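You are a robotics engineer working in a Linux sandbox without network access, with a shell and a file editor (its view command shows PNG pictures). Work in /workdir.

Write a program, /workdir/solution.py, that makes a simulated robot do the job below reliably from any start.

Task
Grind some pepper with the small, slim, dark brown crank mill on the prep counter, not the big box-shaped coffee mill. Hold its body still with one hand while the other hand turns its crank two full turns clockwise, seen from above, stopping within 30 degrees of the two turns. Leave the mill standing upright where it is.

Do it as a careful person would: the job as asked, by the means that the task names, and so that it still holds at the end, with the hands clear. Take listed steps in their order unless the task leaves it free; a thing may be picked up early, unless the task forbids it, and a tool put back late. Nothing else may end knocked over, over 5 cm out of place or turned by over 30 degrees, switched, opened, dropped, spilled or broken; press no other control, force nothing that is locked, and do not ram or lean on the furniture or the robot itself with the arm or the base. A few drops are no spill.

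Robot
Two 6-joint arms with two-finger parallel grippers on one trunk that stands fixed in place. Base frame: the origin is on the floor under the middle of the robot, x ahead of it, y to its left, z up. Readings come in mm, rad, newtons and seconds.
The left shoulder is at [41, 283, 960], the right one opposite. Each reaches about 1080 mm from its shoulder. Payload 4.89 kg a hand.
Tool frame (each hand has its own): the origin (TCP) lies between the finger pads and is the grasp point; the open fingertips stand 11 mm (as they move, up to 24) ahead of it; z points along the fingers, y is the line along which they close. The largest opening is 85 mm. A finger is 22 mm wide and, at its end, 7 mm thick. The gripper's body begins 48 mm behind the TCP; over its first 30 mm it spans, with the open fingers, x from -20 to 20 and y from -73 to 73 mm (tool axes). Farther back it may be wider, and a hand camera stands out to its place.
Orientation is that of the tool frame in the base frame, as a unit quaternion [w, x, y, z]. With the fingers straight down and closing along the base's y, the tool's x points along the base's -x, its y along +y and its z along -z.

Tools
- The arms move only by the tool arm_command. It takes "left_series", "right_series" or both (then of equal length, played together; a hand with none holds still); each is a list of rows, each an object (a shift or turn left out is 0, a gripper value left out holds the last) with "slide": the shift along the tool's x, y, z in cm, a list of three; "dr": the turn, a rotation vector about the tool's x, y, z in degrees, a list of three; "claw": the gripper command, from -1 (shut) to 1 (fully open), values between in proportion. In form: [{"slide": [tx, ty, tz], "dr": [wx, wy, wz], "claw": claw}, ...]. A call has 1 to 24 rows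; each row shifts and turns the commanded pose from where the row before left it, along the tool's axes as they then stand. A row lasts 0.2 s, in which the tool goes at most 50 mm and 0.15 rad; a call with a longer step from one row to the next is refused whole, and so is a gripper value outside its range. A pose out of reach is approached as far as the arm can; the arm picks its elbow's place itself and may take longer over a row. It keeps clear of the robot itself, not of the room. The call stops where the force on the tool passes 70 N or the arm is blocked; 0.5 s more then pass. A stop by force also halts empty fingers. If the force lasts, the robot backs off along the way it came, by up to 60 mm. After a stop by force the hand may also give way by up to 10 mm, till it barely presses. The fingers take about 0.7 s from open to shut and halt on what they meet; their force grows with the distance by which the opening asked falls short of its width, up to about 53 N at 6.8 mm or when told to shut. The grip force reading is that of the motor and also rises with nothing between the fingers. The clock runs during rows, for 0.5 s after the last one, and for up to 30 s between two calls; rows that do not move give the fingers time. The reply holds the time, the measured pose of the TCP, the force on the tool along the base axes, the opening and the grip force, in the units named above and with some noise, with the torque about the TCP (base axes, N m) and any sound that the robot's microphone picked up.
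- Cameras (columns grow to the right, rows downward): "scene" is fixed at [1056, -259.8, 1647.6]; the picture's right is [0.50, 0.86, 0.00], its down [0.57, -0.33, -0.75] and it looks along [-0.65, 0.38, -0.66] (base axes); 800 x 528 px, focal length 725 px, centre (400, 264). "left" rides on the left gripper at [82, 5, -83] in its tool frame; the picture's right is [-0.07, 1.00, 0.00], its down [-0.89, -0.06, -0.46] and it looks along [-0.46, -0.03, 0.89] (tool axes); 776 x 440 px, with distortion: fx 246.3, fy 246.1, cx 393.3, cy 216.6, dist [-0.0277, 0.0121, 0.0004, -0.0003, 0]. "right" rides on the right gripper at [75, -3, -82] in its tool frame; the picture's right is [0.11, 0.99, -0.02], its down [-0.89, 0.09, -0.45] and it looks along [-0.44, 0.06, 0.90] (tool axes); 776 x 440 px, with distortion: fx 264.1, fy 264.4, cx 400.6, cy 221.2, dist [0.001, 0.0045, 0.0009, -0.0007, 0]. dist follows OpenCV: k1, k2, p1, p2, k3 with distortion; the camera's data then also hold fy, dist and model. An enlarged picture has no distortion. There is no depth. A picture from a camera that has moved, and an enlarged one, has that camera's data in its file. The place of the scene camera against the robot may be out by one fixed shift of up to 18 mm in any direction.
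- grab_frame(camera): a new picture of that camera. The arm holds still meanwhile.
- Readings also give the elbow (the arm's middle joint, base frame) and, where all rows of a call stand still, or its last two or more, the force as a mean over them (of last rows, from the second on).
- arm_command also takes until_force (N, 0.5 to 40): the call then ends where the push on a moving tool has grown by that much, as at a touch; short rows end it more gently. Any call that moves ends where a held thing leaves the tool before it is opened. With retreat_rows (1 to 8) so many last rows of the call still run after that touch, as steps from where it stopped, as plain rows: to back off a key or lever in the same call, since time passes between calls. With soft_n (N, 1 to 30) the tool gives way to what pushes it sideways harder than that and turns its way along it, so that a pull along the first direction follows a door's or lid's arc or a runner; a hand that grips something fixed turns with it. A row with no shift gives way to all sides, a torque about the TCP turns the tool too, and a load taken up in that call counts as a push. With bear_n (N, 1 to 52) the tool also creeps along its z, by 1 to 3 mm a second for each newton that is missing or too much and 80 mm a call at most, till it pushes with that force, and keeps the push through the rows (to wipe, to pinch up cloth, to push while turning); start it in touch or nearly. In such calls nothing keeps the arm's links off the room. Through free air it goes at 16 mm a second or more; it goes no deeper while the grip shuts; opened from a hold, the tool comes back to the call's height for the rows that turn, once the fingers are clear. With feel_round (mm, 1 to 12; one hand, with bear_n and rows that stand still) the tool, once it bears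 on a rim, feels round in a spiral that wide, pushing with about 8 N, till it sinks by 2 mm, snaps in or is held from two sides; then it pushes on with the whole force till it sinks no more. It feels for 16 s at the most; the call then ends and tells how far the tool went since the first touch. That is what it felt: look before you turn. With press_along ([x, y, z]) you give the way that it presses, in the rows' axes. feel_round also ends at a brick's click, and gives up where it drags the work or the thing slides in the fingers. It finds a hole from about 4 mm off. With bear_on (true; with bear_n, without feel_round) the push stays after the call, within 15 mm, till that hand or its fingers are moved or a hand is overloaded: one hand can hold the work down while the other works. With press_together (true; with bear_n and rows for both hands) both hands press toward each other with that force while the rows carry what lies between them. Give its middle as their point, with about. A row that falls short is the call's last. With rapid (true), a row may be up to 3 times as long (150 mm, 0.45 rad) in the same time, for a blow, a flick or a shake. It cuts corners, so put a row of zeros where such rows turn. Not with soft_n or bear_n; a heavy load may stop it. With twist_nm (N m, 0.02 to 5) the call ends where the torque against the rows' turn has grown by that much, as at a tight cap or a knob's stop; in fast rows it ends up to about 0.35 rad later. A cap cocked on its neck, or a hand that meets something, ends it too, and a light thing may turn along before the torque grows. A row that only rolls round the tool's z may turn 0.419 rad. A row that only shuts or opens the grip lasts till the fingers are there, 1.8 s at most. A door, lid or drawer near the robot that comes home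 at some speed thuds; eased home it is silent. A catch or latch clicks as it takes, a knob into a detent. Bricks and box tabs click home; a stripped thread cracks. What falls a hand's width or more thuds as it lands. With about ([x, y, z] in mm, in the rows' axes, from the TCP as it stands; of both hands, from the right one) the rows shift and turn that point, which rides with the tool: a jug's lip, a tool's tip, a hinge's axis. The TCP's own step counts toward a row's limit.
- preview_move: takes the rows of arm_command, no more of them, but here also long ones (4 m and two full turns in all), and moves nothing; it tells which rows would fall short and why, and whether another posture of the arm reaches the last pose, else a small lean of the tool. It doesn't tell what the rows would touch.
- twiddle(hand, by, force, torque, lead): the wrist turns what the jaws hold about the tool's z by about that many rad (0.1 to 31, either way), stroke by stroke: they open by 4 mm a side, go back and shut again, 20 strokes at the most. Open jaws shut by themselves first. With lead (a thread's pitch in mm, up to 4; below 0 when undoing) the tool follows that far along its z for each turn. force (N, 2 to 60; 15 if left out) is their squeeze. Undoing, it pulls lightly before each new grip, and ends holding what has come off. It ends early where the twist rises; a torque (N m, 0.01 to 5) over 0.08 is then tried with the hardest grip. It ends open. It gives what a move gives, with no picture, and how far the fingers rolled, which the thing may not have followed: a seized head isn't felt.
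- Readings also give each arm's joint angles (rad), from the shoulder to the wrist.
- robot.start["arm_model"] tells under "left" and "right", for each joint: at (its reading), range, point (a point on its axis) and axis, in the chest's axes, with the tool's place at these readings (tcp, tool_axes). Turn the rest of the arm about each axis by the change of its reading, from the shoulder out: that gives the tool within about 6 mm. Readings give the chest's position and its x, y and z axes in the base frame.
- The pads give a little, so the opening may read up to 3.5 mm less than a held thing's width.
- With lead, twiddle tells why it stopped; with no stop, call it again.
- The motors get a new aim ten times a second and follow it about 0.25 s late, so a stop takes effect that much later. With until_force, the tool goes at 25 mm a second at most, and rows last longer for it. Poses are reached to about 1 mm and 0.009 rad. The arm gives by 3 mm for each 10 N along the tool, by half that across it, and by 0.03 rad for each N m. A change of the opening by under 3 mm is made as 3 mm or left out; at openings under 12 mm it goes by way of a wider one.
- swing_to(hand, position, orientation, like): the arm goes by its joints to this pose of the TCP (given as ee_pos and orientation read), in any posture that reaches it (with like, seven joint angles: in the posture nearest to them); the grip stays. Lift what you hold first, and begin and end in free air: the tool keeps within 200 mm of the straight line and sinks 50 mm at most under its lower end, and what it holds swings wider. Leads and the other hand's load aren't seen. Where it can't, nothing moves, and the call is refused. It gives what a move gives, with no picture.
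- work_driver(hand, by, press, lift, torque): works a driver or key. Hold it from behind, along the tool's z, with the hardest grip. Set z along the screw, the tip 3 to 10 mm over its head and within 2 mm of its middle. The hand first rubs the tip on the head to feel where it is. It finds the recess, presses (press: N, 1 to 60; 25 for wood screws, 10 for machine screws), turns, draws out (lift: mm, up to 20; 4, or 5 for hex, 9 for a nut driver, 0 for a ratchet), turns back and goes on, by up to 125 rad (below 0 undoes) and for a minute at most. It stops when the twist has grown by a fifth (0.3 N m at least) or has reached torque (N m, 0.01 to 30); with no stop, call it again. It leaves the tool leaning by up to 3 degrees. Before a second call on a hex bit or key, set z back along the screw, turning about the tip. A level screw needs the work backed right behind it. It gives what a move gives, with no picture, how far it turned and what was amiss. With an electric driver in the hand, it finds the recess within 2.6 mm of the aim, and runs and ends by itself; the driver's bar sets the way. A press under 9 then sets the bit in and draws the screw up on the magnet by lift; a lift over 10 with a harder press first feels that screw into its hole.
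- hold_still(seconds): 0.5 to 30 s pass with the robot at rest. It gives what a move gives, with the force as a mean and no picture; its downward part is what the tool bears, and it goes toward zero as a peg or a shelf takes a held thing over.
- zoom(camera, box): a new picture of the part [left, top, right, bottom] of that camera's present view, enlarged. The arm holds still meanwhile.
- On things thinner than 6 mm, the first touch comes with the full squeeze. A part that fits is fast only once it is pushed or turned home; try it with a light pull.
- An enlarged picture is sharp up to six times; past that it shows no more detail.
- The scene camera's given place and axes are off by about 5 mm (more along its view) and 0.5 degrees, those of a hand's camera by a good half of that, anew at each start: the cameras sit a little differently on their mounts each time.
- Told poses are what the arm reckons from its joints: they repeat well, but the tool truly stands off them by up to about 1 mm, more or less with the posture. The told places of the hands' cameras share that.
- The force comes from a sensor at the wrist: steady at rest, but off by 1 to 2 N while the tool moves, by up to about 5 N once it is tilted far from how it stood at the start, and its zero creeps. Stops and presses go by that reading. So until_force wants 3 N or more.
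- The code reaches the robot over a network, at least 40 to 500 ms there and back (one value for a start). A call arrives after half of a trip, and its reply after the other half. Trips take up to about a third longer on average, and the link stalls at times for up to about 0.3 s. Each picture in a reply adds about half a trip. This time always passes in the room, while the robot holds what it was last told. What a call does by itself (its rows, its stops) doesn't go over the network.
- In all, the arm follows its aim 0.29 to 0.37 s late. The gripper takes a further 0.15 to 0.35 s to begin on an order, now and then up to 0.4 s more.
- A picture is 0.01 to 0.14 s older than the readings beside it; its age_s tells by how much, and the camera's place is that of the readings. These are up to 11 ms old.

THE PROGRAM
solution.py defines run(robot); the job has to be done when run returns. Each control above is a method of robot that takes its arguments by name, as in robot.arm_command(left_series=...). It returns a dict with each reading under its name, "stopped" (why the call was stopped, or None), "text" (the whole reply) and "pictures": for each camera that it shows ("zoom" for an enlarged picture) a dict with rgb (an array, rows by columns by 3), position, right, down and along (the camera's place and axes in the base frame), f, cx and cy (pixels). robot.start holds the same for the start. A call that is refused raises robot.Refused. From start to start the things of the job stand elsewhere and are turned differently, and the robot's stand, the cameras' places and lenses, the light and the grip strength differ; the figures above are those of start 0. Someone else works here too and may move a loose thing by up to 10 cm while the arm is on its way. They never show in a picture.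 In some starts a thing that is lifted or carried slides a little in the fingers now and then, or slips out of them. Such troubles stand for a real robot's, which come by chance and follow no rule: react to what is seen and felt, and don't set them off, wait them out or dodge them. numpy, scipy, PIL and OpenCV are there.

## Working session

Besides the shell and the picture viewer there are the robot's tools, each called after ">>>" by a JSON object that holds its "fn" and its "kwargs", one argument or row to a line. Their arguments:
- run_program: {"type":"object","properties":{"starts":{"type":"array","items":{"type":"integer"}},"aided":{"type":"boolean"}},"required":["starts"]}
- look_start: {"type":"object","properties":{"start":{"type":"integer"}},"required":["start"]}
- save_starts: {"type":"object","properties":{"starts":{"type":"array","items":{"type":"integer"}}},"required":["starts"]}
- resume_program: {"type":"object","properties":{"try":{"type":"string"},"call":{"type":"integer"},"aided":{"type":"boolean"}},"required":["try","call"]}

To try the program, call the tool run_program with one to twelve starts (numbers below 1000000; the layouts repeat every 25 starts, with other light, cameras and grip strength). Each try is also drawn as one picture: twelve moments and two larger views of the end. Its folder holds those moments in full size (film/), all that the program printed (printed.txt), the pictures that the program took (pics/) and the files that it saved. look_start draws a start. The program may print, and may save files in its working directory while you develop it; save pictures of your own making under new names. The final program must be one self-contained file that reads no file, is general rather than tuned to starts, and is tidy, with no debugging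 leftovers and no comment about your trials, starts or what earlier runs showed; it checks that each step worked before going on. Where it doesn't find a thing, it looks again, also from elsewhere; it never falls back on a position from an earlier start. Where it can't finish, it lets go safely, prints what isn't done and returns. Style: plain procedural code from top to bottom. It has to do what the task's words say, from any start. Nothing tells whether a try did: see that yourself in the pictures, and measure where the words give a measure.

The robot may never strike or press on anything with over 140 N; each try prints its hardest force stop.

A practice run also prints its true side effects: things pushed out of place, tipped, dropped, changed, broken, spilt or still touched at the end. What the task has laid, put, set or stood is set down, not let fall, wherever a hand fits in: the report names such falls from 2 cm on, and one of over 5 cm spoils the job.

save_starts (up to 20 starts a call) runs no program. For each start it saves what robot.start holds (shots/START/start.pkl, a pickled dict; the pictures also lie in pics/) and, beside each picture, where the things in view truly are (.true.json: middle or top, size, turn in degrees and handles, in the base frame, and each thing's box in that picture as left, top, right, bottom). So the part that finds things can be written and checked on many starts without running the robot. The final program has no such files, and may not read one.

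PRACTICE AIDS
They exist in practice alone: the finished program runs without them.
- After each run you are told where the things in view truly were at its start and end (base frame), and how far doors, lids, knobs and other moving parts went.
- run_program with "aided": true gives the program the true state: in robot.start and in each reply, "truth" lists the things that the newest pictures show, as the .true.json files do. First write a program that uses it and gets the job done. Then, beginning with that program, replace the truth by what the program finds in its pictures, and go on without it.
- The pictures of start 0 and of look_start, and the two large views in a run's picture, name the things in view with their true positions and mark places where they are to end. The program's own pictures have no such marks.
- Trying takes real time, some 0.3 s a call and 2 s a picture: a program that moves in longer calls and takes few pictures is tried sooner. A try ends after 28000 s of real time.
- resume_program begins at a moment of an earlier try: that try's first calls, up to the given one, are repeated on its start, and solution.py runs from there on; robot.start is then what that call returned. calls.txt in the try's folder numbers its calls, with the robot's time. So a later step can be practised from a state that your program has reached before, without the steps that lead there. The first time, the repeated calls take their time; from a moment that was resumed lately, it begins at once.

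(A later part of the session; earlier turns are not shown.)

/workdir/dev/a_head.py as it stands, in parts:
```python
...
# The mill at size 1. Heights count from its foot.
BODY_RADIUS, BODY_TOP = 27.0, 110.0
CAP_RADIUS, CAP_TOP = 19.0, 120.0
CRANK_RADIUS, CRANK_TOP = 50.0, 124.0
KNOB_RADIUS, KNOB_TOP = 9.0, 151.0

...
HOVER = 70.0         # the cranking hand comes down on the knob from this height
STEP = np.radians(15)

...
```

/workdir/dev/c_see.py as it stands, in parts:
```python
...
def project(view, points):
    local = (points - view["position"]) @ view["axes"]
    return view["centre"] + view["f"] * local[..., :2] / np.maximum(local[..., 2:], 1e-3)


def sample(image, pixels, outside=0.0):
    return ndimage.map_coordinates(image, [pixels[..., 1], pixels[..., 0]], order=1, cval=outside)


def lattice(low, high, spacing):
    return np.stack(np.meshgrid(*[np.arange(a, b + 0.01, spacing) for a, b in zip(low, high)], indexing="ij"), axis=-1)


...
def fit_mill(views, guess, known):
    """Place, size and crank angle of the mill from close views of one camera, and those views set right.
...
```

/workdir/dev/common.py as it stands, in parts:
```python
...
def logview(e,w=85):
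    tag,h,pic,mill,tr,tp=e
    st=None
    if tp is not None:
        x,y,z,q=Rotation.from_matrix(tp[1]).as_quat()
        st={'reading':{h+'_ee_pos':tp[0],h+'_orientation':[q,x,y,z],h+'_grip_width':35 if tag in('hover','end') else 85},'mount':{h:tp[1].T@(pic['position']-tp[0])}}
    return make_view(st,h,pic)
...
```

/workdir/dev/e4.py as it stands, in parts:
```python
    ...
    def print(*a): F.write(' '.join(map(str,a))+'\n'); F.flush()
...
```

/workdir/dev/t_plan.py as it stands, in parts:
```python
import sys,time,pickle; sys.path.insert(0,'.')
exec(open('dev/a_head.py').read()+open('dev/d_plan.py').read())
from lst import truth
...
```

```bash
cd /workdir && cat dev/c_see.py
```

```text
# ---------------------------------------------------------------- seeing the mill

def make_view(state, camera, picture):
    """A picture as brightness without distortion, with its camera and a mask of what the own fingers leave free."""
    f, cx, cy = picture["f"], picture["cx"], picture["cy"]
    grey = picture["rgb"].astype(np.float32).mean(axis=2) + 8
    view = {"position": np.array(picture["position"], float), "f": f, "centre": np.array([cx, cy]) - 0.5,
            "axes": np.column_stack([picture["right"], picture["down"], picture["along"]]), "camera": camera}
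    if camera == "scene":
        return {**view, "grey": grey, "free": grey > 0}
    lens = np.array([[f, 0, cx], [0, picture.get("fy", f), cy], [0, 0, 1]])
    grey = cv2.undistort(grey, lens, np.array(picture.get("dist", np.zeros(5)), float), None,
                         np.array([[f, 0, cx], [0, f, cy], [0, 0, 1]]))
    rows, columns = np.indices(grey.shape)
    rays = np.stack([(columns - cx) / f, (rows - cy) / f, np.ones(grey.shape)], axis=-1)
    rays = rays @ view["axes"].T @ tool_pose(state, camera)[1]
    mount = state["mount"][camera]
    near, far = (mount + rays * (mount[0] - x) / np.maximum(-rays[..., :1], 1e-6) for x in (14, -14))
    beside_gap = abs(far[..., 1]) > state["reading"][camera + "_grip_width"] / 2 - 4
    hidden = (near[..., 2] < -25) | ((near[..., 2] < 24) & beside_gap)
    return {**view, "grey": grey, "free": ndimage.binary_erosion(grey > 7, iterations=2) & ~hidden}


def take_view(state, camera):
    return make_view(state, camera, state["robot"].grab_frame(camera=camera)["pictures"][camera])


def project(view, points):
    local = (points - view["position"]) @ view["axes"]
    return view["centre"] + view["f"] * local[..., :2] / np.maximum(local[..., 2:], 1e-3)


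def sample(image, pixels, outside=0.0):
    return ndimage.map_coordinates(image, [pixels[..., 1], pixels[..., 0]], order=1, cval=outside)


def lattice(low, high, spacing):
    return np.stack(np.meshgrid(*[np.arange(a, b + 0.01, spacing) for a, b in zip(low, high)], indexing="ij"), axis=-1)


def best_of(points, scores):
    return points[np.unravel_index(scores.argmax(), scores.shape)]


def mill_likeness(view, feet):
    """From -1 to 1 for each foot point: is there a slim dark column with a bright cap before a lighter ground?"""
    toward = unit((view["position"] - feet) * [1, 1, 0] + 1e-6)
    aside = np.cross(UP, toward)
    image = np.log(np.where(view["free"], view["grey"], np.nan))

    def shades(spots):
        return np.array([sample(image, project(view, feet + t * toward + a * aside + h * UP), np.nan)
                         for t, a, h in spots])

    body = shades([(18, a, h) for a in (-13, 13) for h in (20, 50, 75, 98)])
    around = shades([(0, a, h) for a in (-40, 40) for h in (65, 90, 115)]
                    + [(58, 0, 0), (35, 48, 0), (35, -48, 0), (-33, 25, 115), (-33, -25, 115)])
    cap = shades([(0, a, CAP_TOP) for a in (-7, 7)])
    seen = np.isfinite(body).sum(axis=0)
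    dark = (np.nansum(body, axis=0) / np.maximum(seen, 1) + np.fmax.reduce(body, axis=0)) / 2
    around, cap = (np.nan_to_num(np.clip((part - dark) / 0.6, -1, 1)).mean(axis=0) for part in (around, cap))
    return (0.7 * around + 0.3 * cap) * seen / len(body)


def search_mill(views, rejected):
    """The foot point within the arms' reach that looks most like the mill in all views together."""
    feet = lattice((240, -500, 760), (1080, 500, 1040), 10)
    total = np.zeros(feet.shape[:-1])
    for view in views:
        likeness = np.maximum(mill_likeness(view, feet), 0)**2
        total += ndimage.maximum_filter(likeness, 3) if view["camera"] == "scene" else likeness
    for foot in rejected:
        total[np.linalg.norm((feet - foot)[..., :2], axis=-1) < 50] *= 0.6
    return best_of(feet, total)


def mill_parts():
    """Convex parts from the top down, as points in the mill's frame, and whether each is darker than its ground."""
    def lathe(profile, x=0.0):
        return np.vstack([heading(np.arange(48) * np.pi / 24) * r + [x, 0, z] for r, z in profile])

    knob = [(KNOB_RADIUS - 3, CRANK_TOP + 1), (KNOB_RADIUS, CRANK_TOP + 4), (KNOB_RADIUS, KNOB_TOP - 4),
            (KNOB_RADIUS - 1, KNOB_TOP - 1.5), (KNOB_RADIUS - 4, KNOB_TOP)]
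    body = [(23, 58), (BODY_RADIUS, BODY_TOP - 7), (BODY_RADIUS - 1.5, BODY_TOP - 2.5), (BODY_RADIUS - 6, BODY_TOP)]
    return {"knob": (lathe(knob, CRANK_RADIUS), True),
            "arm": (np.array(list(itertools.product((-4, CRANK_RADIUS + 4), (-4, 4), (CAP_TOP, CRANK_TOP)))), False),
            "cap": (lathe([(CAP_RADIUS, BODY_TOP + 1), (CAP_RADIUS, CAP_TOP)]), False),
            "body": (lathe(body), True)}


def placed(mill, points):
    return mill["foot"] + mill["size"] * points @ turn(mill["angle"] * UP).T


def outlines(view, mill, parts):
    """For each part its visible outline: points in the mill's frame, pixels, and normals toward the lighter side."""
    found, covers = {}, []
    for name, (points, dark) in parts.items():
        pixels = project(view, placed(mill, points))
        hull = cv2.convexHull(pixels.astype(np.float32), returnPoints=False)[:, 0]
        loop = np.append(hull, hull[0])
        sides = np.diff(pixels[loop], axis=0)
        outward = unit(sides[:, ::-1] * [1, -1] + 1e-9)
        length = np.append(0, np.cumsum(np.linalg.norm(sides, axis=1)))
        at = (np.arange(48) + 0.5) / 48 * length[-1]
        edge = np.column_stack([np.interp(at, length, column) for column in points[loop].T])
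        edge_pixels = project(view, placed(mill, edge))
        normals = outward[np.searchsorted(length, at) - 1] * (1 if dark else -1)
        shown = np.ones(len(at), bool)
        for directions, offsets in covers:
            shown &= (edge_pixels @ directions.T - offsets).max(axis=1) > 1
        covers.append((outward, dot(outward, pixels[hull])))
        found[name] = edge[shown], edge_pixels[shown], normals[shown]
    return found


def find_edges(view, pixels, normals, reach):
    """Offset along each normal to the best step from dark to light within reach, and its clarity from 0 to 1."""
    offsets = np.arange(-reach - 2, reach + 2.01, 0.25)
    profile = sample(view["grey"], pixels[:, None] + offsets[:, None] * normals[:, None]) + 1
    slope = ndimage.gaussian_filter1d(profile, 2.5, axis=1, order=1) * np.exp(-0.5 * (offsets / reach)**2)
    best = slope[:, 8:-8].argmax(axis=1) + 8
    each = np.arange(len(best))
    return offsets[best], np.clip(np.log(profile[each, best + 8] / profile[each, best - 8]) / 0.5, 0, 1)


def support(views, mill, parts, reach=1.0):
    """For each part, how clearly its outline shows in each view, from 0 to 1."""
    marks = {name: [] for name in parts}
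    for view in views:
        for name, (_, pixels, normals) in outlines(view, mill, parts).items():
            marks[name].append(find_edges(view, pixels, normals, reach)[1].sum() / max(len(pixels), 16))
    return {name: np.array(mark) for name, mark in marks.items()}


def cap_of(mill):
    return mill["foot"] + CAP_TOP * mill["size"] * UP


def outline_scores(view, mill, parts):
    """For each pixel, how well the model's outline meets edges when it is shifted to have its cap there."""
    slopes = np.array([ndimage.gaussian_filter(np.log(view["grey"] + 1), 1.2, order) for order in ((0, 1), (1, 0))])
    slopes /= np.sqrt((slopes**2).sum(axis=0) + 0.1**2)
    _, pixels, normals = (np.vstack(column) for column in zip(*outlines(view, mill, parts).values()))
    offsets = np.clip(np.round(pixels - project(view, cap_of(mill))), -300, 300).astype(int)
    half = abs(offsets).max()
    stencil = np.zeros((2 * half + 1, 2 * half + 1, 2), np.float32)
    np.add.at(stencil, (offsets[:, 1] + half, offsets[:, 0] + half), normals / len(normals))
    return sum(cv2.filter2D(slopes[k], -1, stencil[..., k], borderType=cv2.BORDER_CONSTANT) for k in (0, 1))


def outline_shift(view, mill, parts, limit):
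    """The shift in pixels, worth limit mm at most, that best lays the model's outline on the picture."""
    reach = np.ceil(limit * view["f"] / np.linalg.norm(cap_of(mill) - view["position"]))
    shifts = lattice((-reach, -reach), (reach, reach), 1)
    return best_of(shifts, sample(outline_scores(view, mill, parts), project(view, cap_of(mill)) + shifts))


def fit_outlines(views, mill, parts, doubt, shift_limit=7):
    """Draw the model onto the edges in the views of one camera, whose seat on its mount is fitted along.

    doubt is the expected error of the cap's place (3 values), of the size and of the crank angle.
    Gives the mill and the views with their camera set right.
    """
    scale = np.concatenate([doubt, [2.5] * 3, [0.005] * 3])

    def adjusted(change):
        change = change * scale
        return ({"foot": mill["foot"] + change[:3] - change[3] * CAP_TOP * UP, "size": mill["size"] + change[3],
                 "angle": mill["angle"] + change[4]},
                [{**view, "position": view["position"] + view["axes"] @ change[5:8],
                  "axes": view["axes"] @ turn(change[8:])} for view in views])

    def misfit(change, matches, tolerance):
        model, cameras = adjusted(change)
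        errors = [PRIOR * change]
        for index, points, targets, normals, clarity in matches:
            error = dot(project(cameras[index], placed(model, points)) - targets, normals) / tolerance
            errors.append(clarity * np.sign(error) * np.sqrt(np.log1p(error**2)))
        return np.concatenate(errors)

    change = np.zeros(len(scale))
    for stage, reach in enumerate((3, 3, 2, 2)):
        model, cameras = adjusted(change)
        matches = []
        for index, view in enumerate(cameras):
            shift = outline_shift(view, model, parts, shift_limit) if stage == 0 else 0
            for points, pixels, normals in outlines(view, model, parts).values():
                offsets, clarity = find_edges(view, pixels + shift, normals, reach)
                matches.append((index, points, pixels + shift + offsets[:, None] * normals, normals, clarity))
        change = least_squares(misfit, change, args=(matches, 2 if stage == 0 else reach / 3), max_nfev=15).x
    return adjusted(change)

PRIOR = 2
def fit_mill(views, guess, known):
    """Place, size and crank angle of the mill from close views of one camera, and those views set right.

    With known, the guess is an earlier measurement; else it may be off by some centimetres.
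    """
    parts = mill_parts()
    round_parts = {name: parts[name] for name in ("cap", "body")}
    doubt = [5, 5, 2, 0.005, 0.2] if known else [20, 20, 20, 0.05, 0.2]
    if not known:
        caps = lattice(cap_of(guess) - 60, cap_of(guess) + 60, 3)
        sizes = np.arange(0.85, 1.16, 0.05)
        scores = np.array([sum(sample(ndimage.maximum_filter(outline_scores(view, {**guess, "size": size}, round_parts), 3),
                                      project(view, caps)) for view in views) for size in sizes])
        size = best_of(sizes, scores.max(axis=(1, 2, 3)))
        guess = {**guess, "foot": best_of(caps, scores.max(axis=0)) - CAP_TOP * size * UP, "size": size}
    mill, cameras = fit_outlines(views, guess, round_parts, doubt)
    crank = {name: parts[name] for name in ("knob", "arm")}
    mill["angle"] = max(np.radians(np.arange(0, 360, 3)),
                        key=lambda angle: sum(support(cameras, {**mill, "angle": angle}, crank).values()).sum())
    mill, cameras = fit_outlines(views, {**(guess if known else mill), "angle": mill["angle"]}, parts, doubt)
    marks = support(cameras, mill, parts)
    mill["marks"] = marks
    return mill, cameras
```

```bash
cd /workdir && cat dev/d_plan.py dev/e4.py dev/common.py dev/t_fit.py lst.py
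```

```text
# ---------------------------------------------------------------- planning

def knob_pose(mill, angle, yaw, lean):
    """The tool pose that grips the knob at a crank angle, with the fingertips just above the crank's arm."""
    axes = tool_axes(yaw, lean)
    height = CRANK_TOP * mill["size"] + 5 + 12.5 * np.cos(lean) + 11 * abs(np.sin(lean))
    grip = mill["foot"] + CRANK_RADIUS * mill["size"] * heading(angle) + height * UP
    return grip - 12 * axes[..., 2], axes


def hover_offset(axes):
    """From the grip on the knob to a place clear above it."""
    return HOVER * unit(UP - axes[..., 2])


def list_holds(state, mill, clutter, hand):
    """Level side grips on the mill's body that this hand can reach, each with a cost."""
    holds = []
    for swerve, height in itertools.product(np.radians(np.arange(-100, 101, 10)), (88 * mill["size"], 75, 64)):
        yaw = bearing(hand, mill["foot"]) + swerve
        axes = tool_axes(yaw + np.pi, -np.pi / 2)
        position = mill["foot"] + height * UP - HOLD_DEPTH * heading(yaw)
        run_up = position - np.linspace(0, HOLD_RUN_UP, 5)[:, None] * heading(yaw)
        easy, balls = occupied(state, hand, np.vstack([run_up, run_up[-1] + HOLD_LIFT * UP]), axes, wrist_over=True)
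        blocked, crowding = room_left(clutter, balls)
        if easy.all() and not blocked.any():
            holds.append({"hand": hand, "position": position, "axes": axes, "balls": balls[0],
                          "cost": crowding.max() + 4 * swerve**2 + 0.3 * (88 * mill["size"] - height)})
    return holds


def cheapest_strokes(penalty, steps):
    """Split a number of crank steps into strokes, given a penalty for each pair of crank step and yaw step.

    Gives the cost and, for each stroke, the crank step and the yaw step at which it begins.
    """
    count = len(penalty)
    back = np.arange(count - 2)[:, None]
    source = (np.arange(count) + back) % count
    cost, choices = penalty[0], []
    for i in range(steps):
        way_back = np.maximum.accumulate(penalty[i % count][source], axis=0)
        options = cost[source] + np.where(back > 0, 1.5 + way_back, 0)
        choices.append(options.argmin(axis=0))
        cost = np.roll(options.min(axis=0), 1) + penalty[(i + 1) % count]
    strokes, j = [], int(cost.argmin())
    for i in reversed(range(steps)):
        j -= 1
        turned_back = int(choices[i][j % count])
        if turned_back or i == 0:
            strokes.insert(0, (i, j))
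        j += turned_back
    return cost.min(), strokes


def plan_cranking(state, mill, clutter, hand, holds, remaining):
    """The cheapest pairing of a hold by the other hand with crank strokes by this one.

    The knob is fixed to the crank, so the hand turns with it through a stroke, lets go and turns back.
    Each stroke is given as the hand's yaw at its beginning and the angle that it turns.
    """
    clockwise = -STEP * np.arange(round(2 * np.pi / STEP))
    angle, yaw = np.meshgrid(mill["angle"] + clockwise, mill["angle"] + clockwise, indexing="ij")
    best = {"cost": np.inf}
    for lean in np.radians([0, 15, -15, 30, -30, 45, -45, 60, -60]):
        position, axes = knob_pose(mill, angle, yaw, lean)
        easy, balls = occupied(state, hand, position, axes)
        easy &= posture(hand, position + hover_offset(axes), axes)[1] & ~room_left(clutter, balls)[0]
        for hold in sorted(holds, key=lambda hold: hold["cost"]):
            base_cost = hold["cost"] + 20 * abs(lean)
            if base_cost >= best["cost"] or not easy.any(axis=1).all():
                break
            clear = np.full(easy.shape, -np.inf)
            clear[easy] = gap(balls[easy], hold["balls"])
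            driven_by_friction = np.sin(angle - yaw)**2
            penalty = np.where(clear < 5, np.inf, 0.02 * np.maximum(20 - clear, 0)**2 + 0.2 * driven_by_friction)
            cost, strokes = cheapest_strokes(penalty, int(np.ceil(remaining / STEP - 1e-6)))
            if base_cost + cost < best["cost"]:
                spans = np.diff([STEP * i for i, _ in strokes] + [remaining])
                best = {"cost": base_cost + cost, "hold": hold, "hand": hand, "lean": lean,
                        "strokes": [(mill["angle"] - STEP * j, span) for (_, j), span in zip(strokes, spans)]}
    return best

import pickle
def room_left(c,b): return np.zeros(b.shape[:-2],bool),np.zeros(b.shape[:-2])
def run(robot):
    state={'robot':robot,'reading':robot.start,'mount':{},'aim':{}}
    for h in SIDE:
        p,a=state['aim'][h]=tool_pose(state,h); state['mount'][h]=a.T@(robot.start['pictures'][h]['position']-p)
    log=[]; mill={}; F=open('dbg.txt','w')
    def print(*a): F.write(' '.join(map(str,a))+'\n'); F.flush()
    def upd(r):
        for t in r['truth']:
            if t['name']=='crank pepper mill': mill.update(foot=np.array([*t['centre'][:2],t['foot_top_z'][0]]),size=t['size'][2]/110)
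            if t['name']=='crank pepper mill crank':
                v=np.array(t['handles'][0])-t['pivot']; mill['angle']=np.arctan2(v[1],v[0]); mill['now']=t['now']
    def shot(tag,h):
        r=robot.grab_frame(camera=h); old=mill['foot']; upd(r)
        if np.linalg.norm(old-mill['foot'])>3: print('MOVED',tag,old,mill['foot'],state['reading']['clock'])
        log.append((tag,h,r['pictures'][h],dict(mill),r['truth'],tool_pose(state,h)))
    def show(tag):
        r=state['reading']; print(tag,r['clock'],r['stopped'],*[(h[0],r[h+'_ee_pos'],r[h+'_contact_force'],r[h+'_ft_torque'][2],r[h+'_grip_width']) for h in SIDE])
    def look(tag,h,D):
        for sl,ro in [(0,0),(.45,0),(0,1.4),(-.45,0),(0,-1.4)]:
            v=view_pose(state,h,mill,D,sl,ro)
            if v is None: print('noview',tag,sl,ro); continue
            try: swing(state,h,*v)
            except robot.Refused as e: print('refused',tag,sl,ro,e); continue
            shot(tag,h)
    upd(robot.start)
    for c in ['scene','left','right']: log.append(('start',c,robot.start['pictures'][c],dict(mill),robot.start['truth'],None if c=='scene' else tool_pose(state,c)))
    try:
        for h in sorted(SIDE,key=lambda h:-SIDE[h]*tool_pose(state,h)[0][1])[::-1]: park(state,h)
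        for h in SIDE: shot('survey',h)
        near='left' if mill['foot'][1]>0 else 'right'
        look('look',near,300)
        park(state,near)
        for k in range(3):
            plan=min([plan_cranking(state,mill,None,h,list_holds(state,mill,None,OTHER[h]),TWO_TURNS) for h in SIDE],key=lambda p:p['cost'])
            hold=plan['hold']; H=hold['hand']; C=plan['hand']; d=hold['axes'][:,2]; f0=mill['foot']
            print('plan',C,round(plan['cost']),np.degrees(plan['lean']),np.degrees(np.arctan2(d[1],d[0])).round(),hold['position'][2]-f0[2],np.degrees(plan['strokes']).round().tolist())
            pre=hold['position']-HOLD_RUN_UP*d
            swing(state,H,pre+HOLD_LIFT*UP,hold['axes'],True); shot('high',H)
            if np.linalg.norm(f0-mill['foot'])>3: continue
            slide(state,H,-HOLD_LIFT*UP); shot('pre',H)
            if np.linalg.norm(f0-mill['foot'])<3: break
            slide(state,H,HOLD_LIFT*UP)
        slide(state,H,HOLD_RUN_UP*d,15); print('  err',(tool_pose(state,H)[0]-hold['position']).round(1)); shot('at',H); show('at')
        set_opening(state,H,0); show('held')
        look('look2',C,240)
        op=2*KNOB_RADIUS*mill['size']+16
        set_opening(state,C,op)
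        p,a=knob_pose(mill,mill['angle'],plan['strokes'][0][0],plan['lean'])
        swing(state,C,p+hover_offset(a),a); shot('hover',C)
        slide(state,C,-hover_offset(a),12); show('down')
        ang=mill['angle']; last=None; m=dict(mill)
        for yaw,span in plan['strokes']:
            if last is not None:
                orbit(state,C,m['foot']+CRANK_RADIUS*m['size']*heading(ang),yaw-last)
                print('  err',(tool_pose(state,C)[0]-knob_pose(m,ang,yaw,plan['lean'])[0]).round(1)); show('back')
            set_opening(state,C,0); show('grip')
            st=orbit(state,C,m['foot'],-span); show('stroke')
            ang-=span; last=yaw-span
            set_opening(state,C,op)
            if st: break
        p,a=tool_pose(state,C); slide(state,C,hover_offset(a)); shot('end',C)
        park(state,C)
        set_opening(state,H,85); slide(state,H,-HOLD_RUN_UP*d); shot('after',H); slide(state,H,HOLD_LIFT*UP)
    except (Trouble,robot.Refused) as e: print('FAIL',e)
    pickle.dump(log,open('log.pkl','wb'))
import sys,time,pickle,glob,os; sys.path.insert(0,'.')
exec(''.join(open(f'dev/{n}.py').read() for n in ['a_head','b_move','c_see','c_map','d_plan'] if os.path.exists(f'dev/{n}.py')))
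np.set_printoptions(linewidth=200,suppress=True,precision=2)
def logview(e,w=85):
    tag,h,pic,mill,tr,tp=e
    st=None
    if tp is not None:
        x,y,z,q=Rotation.from_matrix(tp[1]).as_quat()
        st={'reading':{h+'_ee_pos':tp[0],h+'_orientation':[q,x,y,z],h+'_grip_width':35 if tag in('hover','end') else 85},'mount':{h:tp[1].T@(pic['position']-tp[0])}}
    return make_view(st,h,pic)
def overlay(view,mill,half=70,k=3):
    c=project(view,mill['foot']+UP*110*mill['size']); o=np.round(c-half)
    im=cv2.warpAffine(view['grey'],np.array([[k,0,-o[0]*k],[0,k,-o[1]*k]]),(2*half*k,2*half*k),flags=cv2.INTER_CUBIC)
    im=cv2.cvtColor((255*np.clip(im/263,0,1)**.7).astype(np.uint8),cv2.COLOR_GRAY2BGR)
    for (n,(p,px,nr)),col in zip(outlines(view,mill,mill_parts()).items(),[(0,0,255),(255,0,0),(0,200,0),(0,200,255)]):
        for u in (px-o)*k: cv2.circle(im,(int(round(u[0])),int(round(u[1]))),1,col,-1)
    return im
exec(open('dev/common.py').read())
def rep(tag,m,T): print('  ',tag,m['foot']-T['foot'],'capz %.1f s %.3f a %.1f'%(cap_of(m)[2]-cap_of(T)[2],m['size']-T['size'],np.degrees(wrap(m['angle']-T['angle']))),*['%s %.2f/%.2f'%(k,v.min(),v.mean()) for k,v in m['marks'].items()])
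for d in sorted(glob.glob(sys.argv[1])):
    L=pickle.load(open(d+'/log.pkl','rb')); T=L[0][3]
    f=search_mill([logview(e) for e in L[:5]],[])
    print(d,'coarse',f-T['foot']); m={'foot':f,'size':1.,'angle':0.}
    for tag in ['look','look2']:
        E=[e for e in L if e[0]==tag]; V=[logview(e) for e in E]; T=E[0][3]
        m,C=fit_mill(V,m,tag=='look2'); rep(tag,m,T)
        if tag=='look':
            for e in L:
                if e[0] in('pre','at'):
                    m2,C=fit_outlines([logview(e)],m,mill_parts(),[20,20,.5,.002,.05],12); m2['marks']=support(C,m2,mill_parts()); rep('  '+e[0],m2,T)
import pickle,numpy as np,cv2,json,sys,os
def truth(s):
    T={}
    for c in ['scene','left','right']:
        for t in json.load(open(f'shots/{s}/pics/000_{c}.true.json'))['things']:
            T.setdefault((t['name'],tuple(t['centre'])),t)
    return list(T.values())
if __name__=='__main__':
  for s in sorted(map(int,os.listdir('shots'))):
    if len(sys.argv)>1 and not int(sys.argv[1])<=s<=int(sys.argv[2]): continue
    d=pickle.load(open(f'shots/{s}/start.pkl','rb'))
    T=truth(s)
    m=[t for t in T if t['name']=='crank pepper mill'][0]
    c=[t for t in T if t['name']=='crank pepper mill crank'][0]
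    h=np.array(c['handles'][0])-c['pivot']
    near=sorted([(round(np.hypot(t['centre'][0]-m['centre'][0],t['centre'][1]-m['centre'][1])),t['name']) for t in T if 'pepper' not in t['name']])[:2]
    print(s,m['centre'][:2],m['foot_top_z'],m['size'],'yaw',m['yaw'],'R %.1f ang %.0f'%(np.hypot(*h[:2]),np.degrees(np.arctan2(h[1],h[0]))),'piv',c['pivot'][2]-m['foot_top_z'][0],'h',c['handles'][0][2]-m['foot_top_z'][0],c['now'],'chest',d['chest position'][2],near)
```

```bash
cd /workdir && python3 dev/t_fit.py 'runs/007_*' | grep -v -e pre -e ' at ' ; python3 - <<'E'
import re
s=open('dev/a_head.py').read()
s=s.replace("BODY_RADIUS, BODY_TOP = 27.0, 110.0","BODY_RADIUS, BODY_TOP = 28.0, 112.0").replace("CAP_RADIUS, CAP_TOP = 19.0, 120.0","CAP_RADIUS, CAP_TOP = 19.3, 120.5").replace("CRANK_TOP = 50.0, 124.0","CRANK_TOP = 50.0, 125.5").replace("KNOB_RADIUS, KNOB_TOP = 9.0, 151.0","KNOB_RADIUS, KNOB_TOP = 8.7, 151.5")
open('dev/a_head.py','w').write(s)
s=open('dev/c_see.py').read()
s=s.replace("(KNOB_RADIUS - 3, CRANK_TOP + 1), (KNOB_RADIUS, CRANK_TOP + 4)","(KNOB_RADIUS - 3, CRANK_TOP - 0.5), (KNOB_RADIUS, CRANK_TOP + 2.5)").replace("(CAP_TOP, CRANK_TOP)","(CRANK_TOP - 4, CRANK_TOP)")
open('dev/c_see.py','w').write(s)
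E
echo; python3 dev/t_fit.py 'runs/007_*'
```

```text
runs/007_start0 coarse [ 1.  4. -4.]
   look [1.41 1.29 0.71] capz 1.2 s 0.004 a -2.5 knob 0.90/0.97 arm 0.20/0.38 cap 0.63/0.81 body 0.52/0.61
   look2 [0.14 2.22 1.  ] capz 1.5 s 0.004 a -0.8 knob 0.65/0.88 arm 0.35/0.50 cap 0.74/0.85 body 0.47/0.59
runs/007_start10 coarse [-1.  2.  2.]
   look [ 0.86 -0.84  0.06] capz 1.3 s 0.010 a 0.4 knob 0.33/0.71 arm 0.25/0.42 cap 0.88/0.96 body 0.49/0.60
   look2 [ 0.51 -0.56  0.55] capz 1.4 s 0.007 a 0.9 knob 0.45/0.74 arm 0.30/0.46 cap 0.94/0.99 body 0.33/0.51
runs/007_start4 coarse [ 7. -5. -4.]
   look [0.07 0.29 1.45] capz 1.8 s 0.003 a 0.1 knob 0.75/0.92 arm 0.21/0.40 cap 0.78/0.92 body 0.52/0.63
   look2 [0.   0.8  0.88] capz 1.0 s 0.001 a -0.5 knob 0.81/0.93 arm 0.28/0.49 cap 0.95/0.98 body 0.40/0.49
runs/007_start5 coarse [4. 2. 4.]
   look [ 0.49  1.89 -0.65] capz 1.0 s 0.013 a 1.9 knob 0.82/0.88 arm 0.30/0.41 cap 0.44/0.58 body 0.53/0.58
   look2 [ 0.42 -1.93 -1.16] capz 0.0 s 0.010 a -1.7 knob 0.43/0.54 arm 0.14/0.38 cap 0.44/0.64 body 0.41/0.50
runs/007_start7 coarse [  8.   4. -12.]
   look [0.82 0.81 0.5 ] capz 1.7 s 0.010 a -0.5 knob 0.28/0.77 arm 0.47/0.52 cap 0.96/0.99 body 0.50/0.63
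   look2 [0.23 0.1  0.74] capz 1.8 s 0.008 a 0.1 knob 0.27/0.80 arm 0.55/0.60 cap 0.99/1.00 body 0.32/0.49
runs/007_start8 coarse [-4. -7. -2.]
   look [-0.21 -0.14  2.12] capz 4.9 s 0.023 a -0.4 knob 0.60/0.71 arm 0.12/0.33 cap 0.79/0.92 body 0.48/0.74
   look2 [-1.04 -0.41  0.53] capz 3.4 s 0.024 a 0.4 knob 0.35/0.41 arm 0.43/0.50 cap 0.83/0.96 body 0.37/0.65

runs/007_start0 coarse [-9. -6.  6.]
   look [0.91 1.41 0.01] capz 0.1 s 0.001 a -1.7 knob 0.90/0.97 arm 0.22/0.39 cap 0.66/0.82 body 0.47/0.61
     pre [-5.44 -0.    0.04] capz 0.2 s 0.001 a -1.2 knob 0.91/0.91 arm 0.22/0.22 cap 0.64/0.64 body 0.69/0.69
     at [-2.85  0.62  0.02] capz 0.1 s 0.001 a -0.5 knob 0.50/0.50 arm 0.51/0.51 cap 0.57/0.57 body 0.33/0.33
   look2 [-0.29  2.31  0.28] capz 0.4 s 0.001 a -0.1 knob 0.66/0.88 arm 0.37/0.51 cap 0.75/0.86 body 0.51/0.64
runs/007_start10 coarse [-1.  2.  2.]
   look [ 0.85 -0.83  1.49] capz 0.5 s -0.008 a 0.2 knob 0.33/0.71 arm 0.25/0.42 cap 0.89/0.96 body 0.50/0.62
     pre [0.19 3.18 1.4 ] capz 0.4 s -0.008 a 0.9 knob 0.81/0.81 arm 0.49/0.49 cap 0.53/0.53 body 0.73/0.73
     at [0.36 4.14 1.4 ] capz 0.4 s -0.008 a 0.3 knob 0.70/0.70 arm 0.42/0.42 cap 0.69/0.69 body 0.64/0.64
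   look2 [ 0.47 -0.42  1.4 ] capz 0.3 s -0.009 a 0.6 knob 0.46/0.75 arm 0.31/0.47 cap 0.94/0.99 body 0.35/0.55
runs/007_start4 coarse [ 7. -5. -4.]
   look [0.36 0.66 1.06] capz 0.3 s -0.006 a -0.4 knob 0.77/0.93 arm 0.22/0.41 cap 0.79/0.92 body 0.56/0.66
     pre [ 4.94 -0.13  1.1 ] capz 0.3 s -0.006 a -0.4 knob 0.69/0.69 arm 0.50/0.50 cap 0.63/0.63 body 0.63/0.63
     at [4.64 0.63 1.11] capz 0.4 s -0.006 a -0.9 knob 0.82/0.82 arm 0.46/0.46 cap 0.77/0.77 body 0.67/0.67
   look2 [0.2  0.9  0.91] capz 0.1 s -0.006 a -0.4 knob 0.83/0.93 arm 0.28/0.49 cap 0.94/0.98 body 0.41/0.54
runs/007_start5 coarse [4. 2. 4.]
   look [-0.16  1.13 -0.23] capz 0.2 s 0.004 a 0.8 knob 0.82/0.88 arm 0.32/0.43 cap 0.50/0.61 body 0.55/0.59
     pre [-1.01  0.59 -0.29] capz 0.2 s 0.004 a -0.0 knob 0.71/0.71 arm 0.65/0.65 cap 0.66/0.66 body 0.67/0.67
     at [-1.69 -1.19 -0.23] capz 0.2 s 0.004 a -0.1 knob 0.52/0.52 arm 0.47/0.47 cap 0.22/0.22 body 0.65/0.65
   look2 [ 0.05 -1.77 -1.  ] capz -1.1 s -0.001 a -1.3 knob 0.40/0.54 arm 0.14/0.39 cap 0.44/0.65 body 0.42/0.51
runs/007_start7 coarse [  8.   4. -12.]
   look [0.45 0.71 0.82] capz 0.8 s 0.000 a -0.1 knob 0.32/0.78 arm 0.47/0.53 cap 0.97/0.99 body 0.54/0.65
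     pre [ 2.38 -4.74  0.75] capz 0.8 s -0.000 a -0.3 knob 0.99/0.99 arm 0.44/0.44 cap 0.54/0.54 body 0.76/0.76
     at [ 1.14 -2.47  0.79] capz 0.8 s 0.000 a 1.2 knob 0.77/0.77 arm 0.37/0.37 cap 0.66/0.66 body 0.66/0.66
   look2 [-0.16  0.16  0.67] capz 0.7 s -0.000 a 0.5 knob 0.28/0.81 arm 0.54/0.59 cap 1.00/1.00 body 0.34/0.54
runs/007_start8 coarse [-4. -7. -2.]
   look [-0.22 -0.13  0.45] capz 1.0 s 0.004 a -0.3 knob 0.75/0.80 arm 0.10/0.34 cap 0.86/0.94 body 0.48/0.74
     pre [-0.44 -0.67  0.4 ] capz 0.9 s 0.004 a -0.8 knob 0.81/0.81 arm 0.41/0.41 cap 0.51/0.51 body 0.71/0.71
     at [-0.97  0.07  0.43] capz 1.0 s 0.004 a -1.0 knob 0.53/0.53 arm 0.33/0.33 cap 0.51/0.51 body 0.55/0.55
   look2 [-1.17 -0.3  -0.09] capz 0.5 s 0.005 a 0.6 knob 0.32/0.41 arm 0.43/0.52 cap 0.87/0.97 body 0.39/0.66
```

```bash
cd /workdir && cat dev/mont.py; cat > dev/t_rect.py <<'E'
exec(open('dev/common.py').read())
d=sys.argv[1]
L=pickle.load(open(d+'/log.pkl','rb')); T=L[0][3]
E=[e for e in L if e[0] in('start','survey','look')]
ims=[]
g=lattice((-450,-450,0),(450,450,0),2.5)[::-1,::-1,0]+T['foot']
for e in E:
    v=logview(e); p=project(v,g)
    im=sample(v['grey']*v['free'],p)
    ims.append(np.clip(im,0,255).astype(np.uint8))
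while len(ims)%4: ims.append(0*ims[0])
cv2.imwrite('/tmp/r.png',np.vstack([np.hstack(ims[i:i+4]) for i in range(0,len(ims),4)]))
E
python3 dev/t_rect.py runs/007_start10
```

```text
import sys,cv2,numpy as np
out,cols,w=sys.argv[1],int(sys.argv[2]),int(sys.argv[3])
ims=[cv2.imread(f) for f in sys.argv[4:]]
ims=[cv2.resize(i,(w,int(i.shape[0]*w/i.shape[1])),interpolation=cv2.INTER_AREA) for i in ims]
rows=[]
for k in range(0,len(ims),cols):
    r=ims[k:k+cols]; h=max(i.shape[0] for i in r)
    r=[np.pad(i,((0,h-i.shape[0]),(0,0),(0,0))) for i in r]+[np.zeros((h,w,3),np.uint8)]*(cols-len(r))
    rows.append(np.hstack(r))
cv2.imwrite(out,np.vstack(rows))
```

View /tmp/r.png

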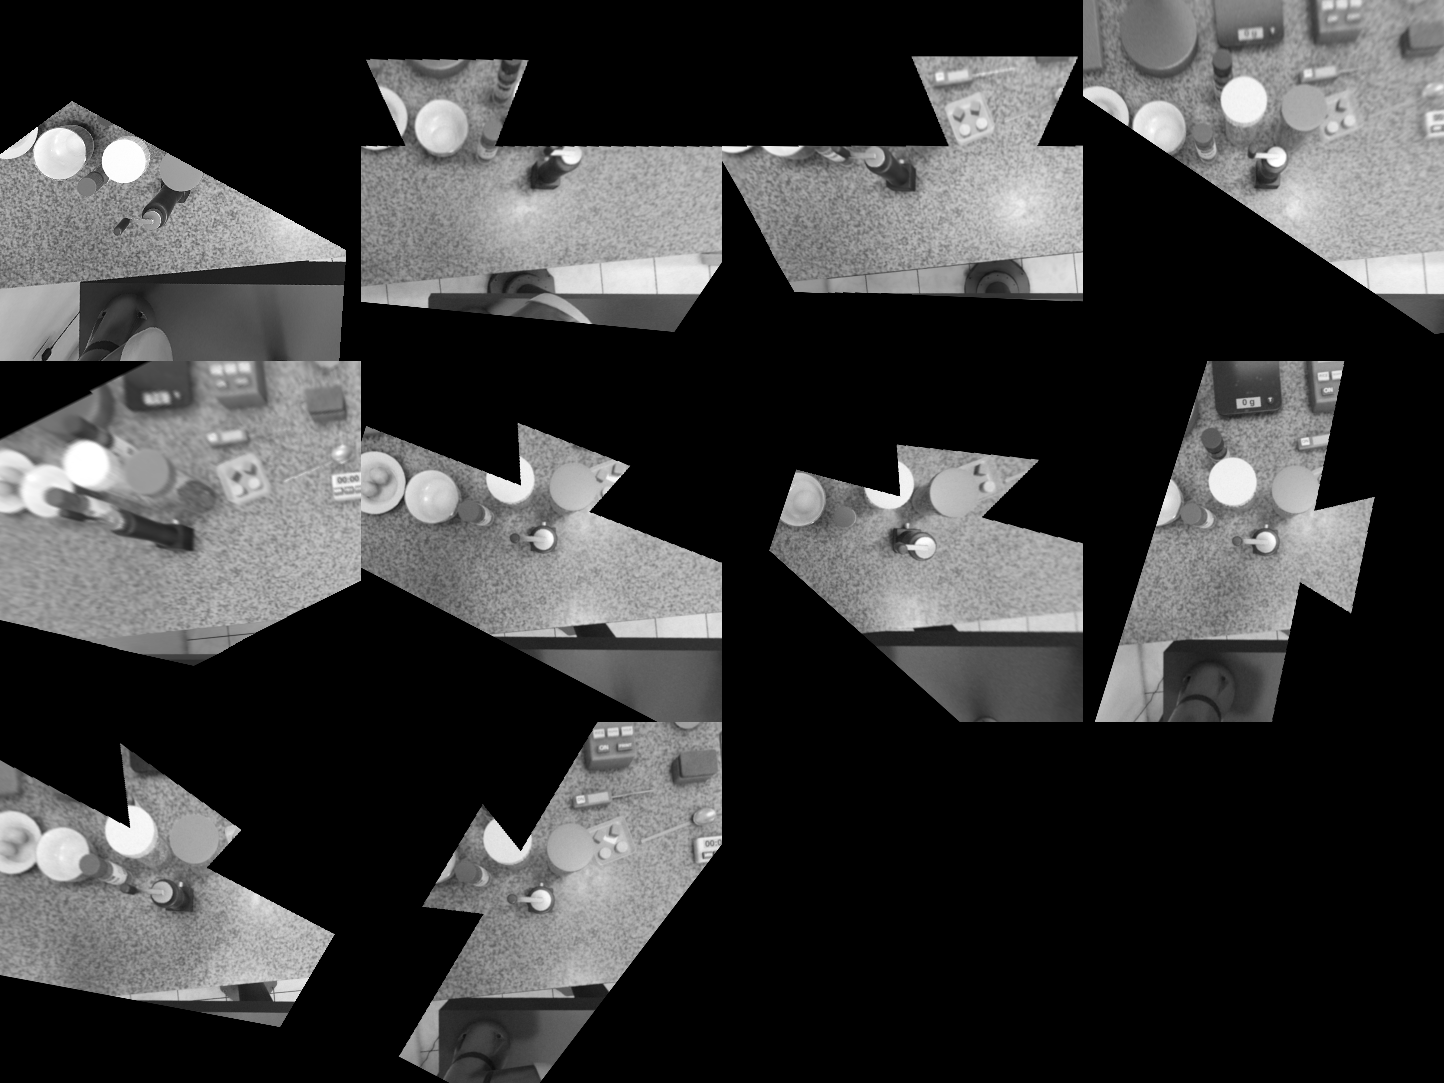

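```bash
cd /workdir && python3 dev/mont.py /tmp/m.png 5 380 $(for s in $(seq 0 24); do echo shots/$s/pics/000_scene.png; done)
```

```text
(no output)
```

View /tmp/m.png

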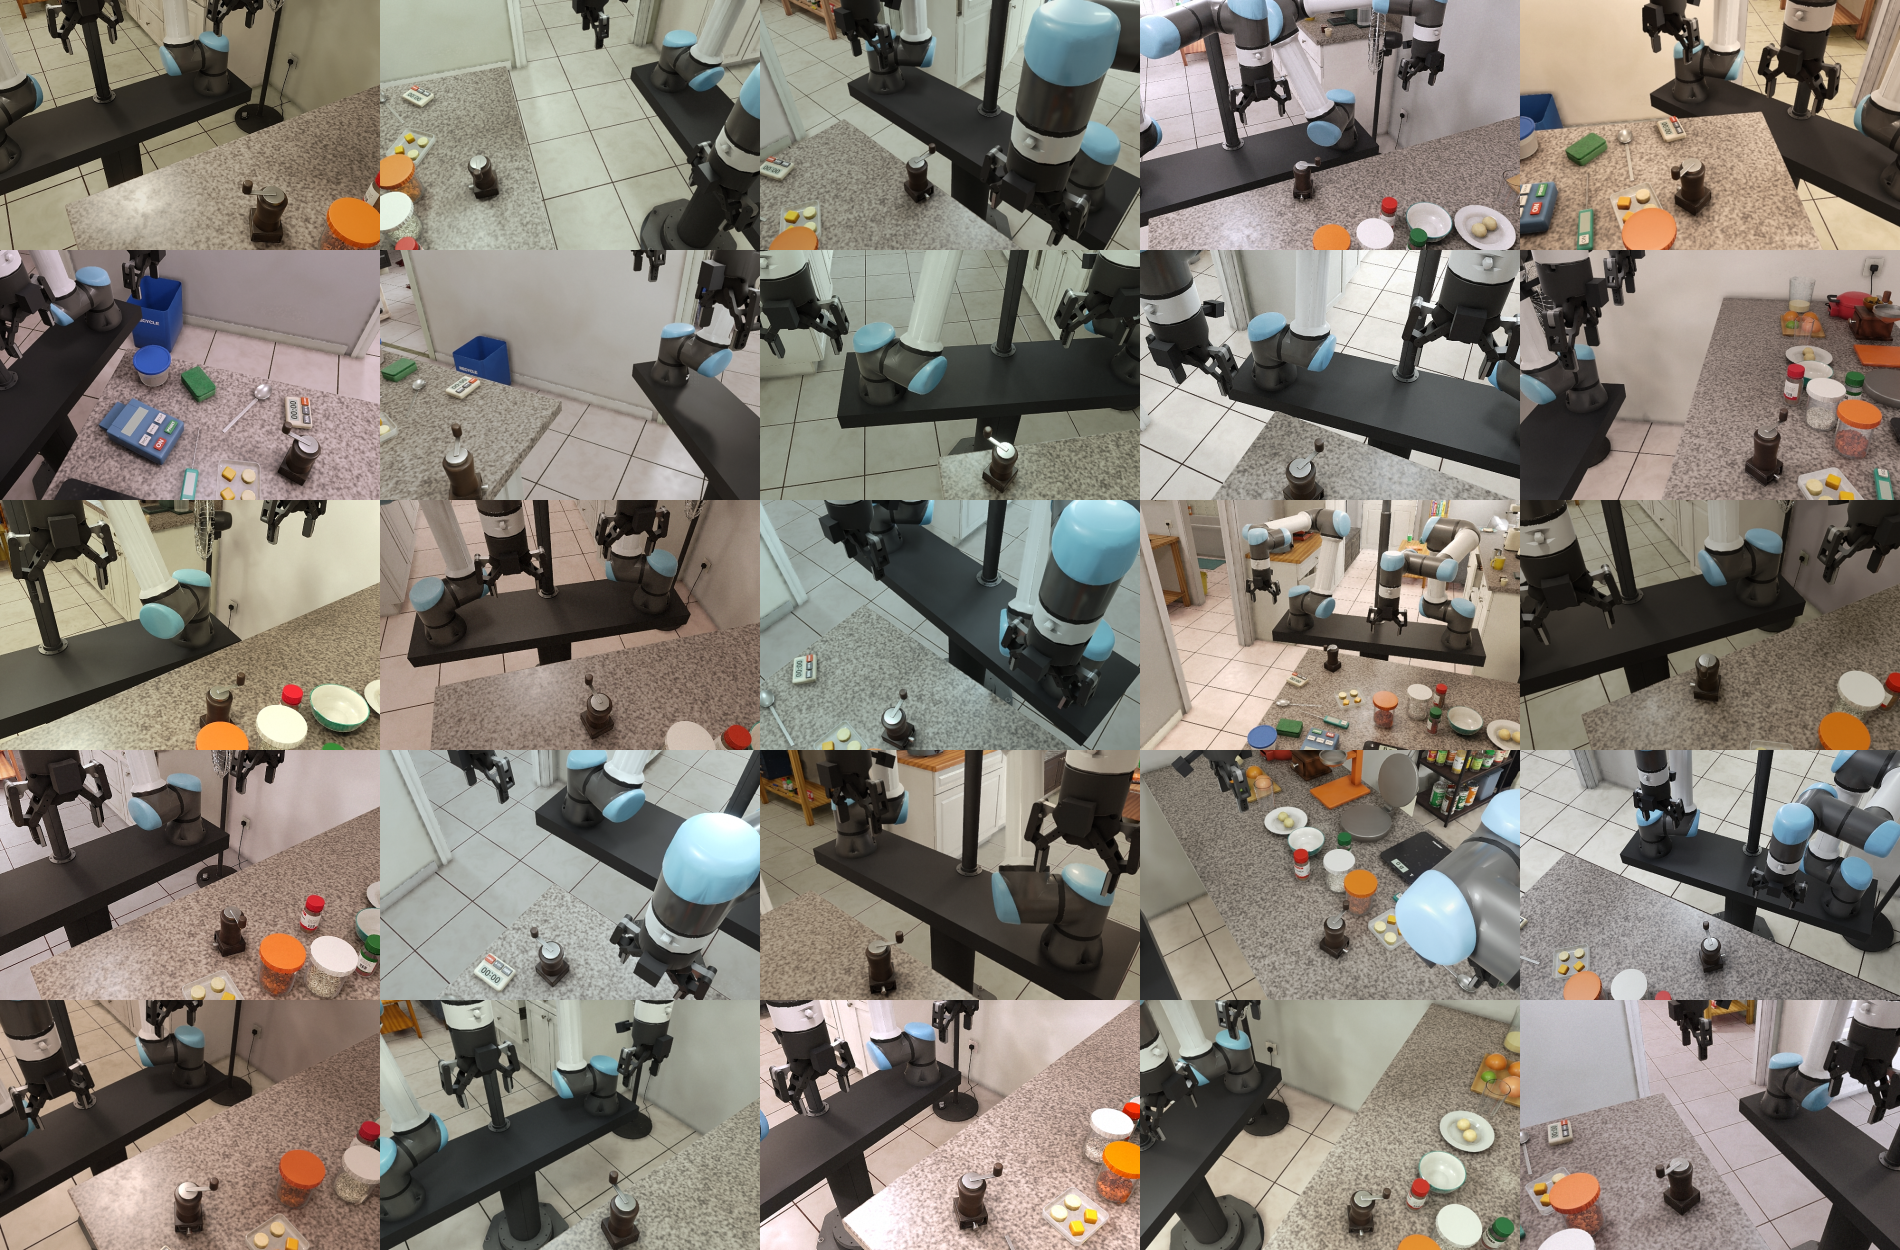

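```bash
cd /workdir && cat > dev/c_map.py <<'E'

# ---------------------------------------------------------------- seeing the clutter

def grain(view, ground):
    """The fine pattern that a view shows on a grid of counter points, with even contrast."""
    pixels = project(view, ground)
    shade = np.log(sample(view["grey"], pixels) + 1)
    detail = ndimage.gaussian_filter(shade, 0.8) - ndimage.gaussian_filter(shade, 2)
    detail /= np.sqrt(ndimage.gaussian_filter(detail**2, 1.5) + 0.003**2)
    return (detail * ndimage.binary_erosion(sample(view["free"], pixels), iterations=2)).astype(np.float32)


def agreement(one, other):
    """Local correlation of two patterns, allowing for the slight warp that comes from the cameras' errors."""
    products = [one * np.roll(other, shift, (0, 1)) for shift in itertools.product(range(-3, 4), repeat=2)]
    warp = np.argmax([cv2.blur(product, (75, 75)) for product in products], axis=0)
    return ndimage.gaussian_filter(np.take_along_axis(np.array(products), warp[None], 0)[0], 3)


def map_clutter(views, mill):
    """How high things may stand on the counter round the mill.

    The counter is bare where its grain agrees between views, and the lines of sight to bare places are free.
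    """
    ground = mill["foot"] + lattice((-MAP_REACH, -MAP_REACH, 0), (MAP_REACH, MAP_REACH, 0), MAP_CELL)[:, :, 0]
    grains = [grain(view, ground) for view in views]
    bare = np.zeros((len(views), *ground.shape[:2]), bool)
    for i, j in itertools.combinations(range(len(views)), 2):
        if np.linalg.norm((views[i]["position"] - views[j]["position"])[:2]) > 100:
            bare[[i, j]] |= ndimage.binary_opening(agreement(grains[i], grains[j]) > 0.55, iterations=4)
    heights = np.full(ground.shape[:2], CLUTTER_TOP)
    for view, seen in zip(views, bare):
        eye = view["position"] - ground[0, 0]
        for height in np.arange(0, CLUTTER_TOP, 10):
            behind = eye + (ground - view["position"]) * eye[2] / (eye[2] - height)
            heights[sample(seen, behind[..., 1::-1] / MAP_CELL) & (heights > height)] = height
    counter = cv2.fillConvexPoly(np.zeros(heights.shape), cv2.convexHull(cv2.findNonZero(bare.any(axis=0).astype(np.uint8))), 1)
    heights *= counter * (np.linalg.norm(ground - mill["foot"], axis=-1) > 65 * mill["size"])
    return {"corner": ground[0, 0], "heights": heights, "bare": bare}
E
sed -i 's/^STEP = np.radians(15)/STEP = np.radians(15)\nMAP_REACH, MAP_CELL, CLUTTER_TOP = 450.0, 3.0, 140.0/' dev/a_head.py
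cat > dev/t_map.py <<'E'
exec(open('dev/common.py').read())
rows=[]
for d in sorted(glob.glob(sys.argv[1])):
    L=pickle.load(open(d+'/log.pkl','rb')); T=L[0][3]
    V0=[logview(e) for e in L[1:5]]; V=[logview(e) for e in L if e[0]=='look']
    m,C=fit_mill(V,{'foot':T['foot']+5,'size':1.,'angle':0.},False)
    t=time.time(); c=map_clutter(V0+C,m); print(d,time.time()-t)
    g=m["foot"] + lattice((-MAP_REACH, -MAP_REACH, 0), (MAP_REACH, MAP_REACH, 0), MAP_CELL)[:, :, 0]
    ims=np.array([sample(np.where(v['free'],v['grey'],np.nan),project(v,g),np.nan) for v in V0+C])
    a=cv2.cvtColor(np.nan_to_num(np.nanmedian(ims,0)).clip(0,255).astype(np.uint8),cv2.COLOR_GRAY2BGR)
    b=cv2.cvtColor((c['bare'].sum(0)*22+50*c['bare'].any(0)).astype(np.uint8),cv2.COLOR_GRAY2BGR)
    h=cv2.applyColorMap((c['heights']*255/140).astype(np.uint8),cv2.COLORMAP_JET)
    rows.append(np.hstack([i[::-1,::-1] for i in(a,b,h)]))
if len(rows)%2: rows.append(0*rows[0])
cv2.imwrite('/tmp/r.png',np.vstack([np.hstack(rows[i:i+2]) for i in range(0,len(rows),2)]))
E
python3 -W ignore dev/t_map.py 'runs/007_*'
```

```text
runs/007_start0 1.5221312046051025
runs/007_start10 1.6108732223510742
runs/007_start4 1.584944248199463
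runs/007_start5 1.4788625240325928
runs/007_start7 1.5355534553527832
runs/007_start8 1.5193367004394531
```

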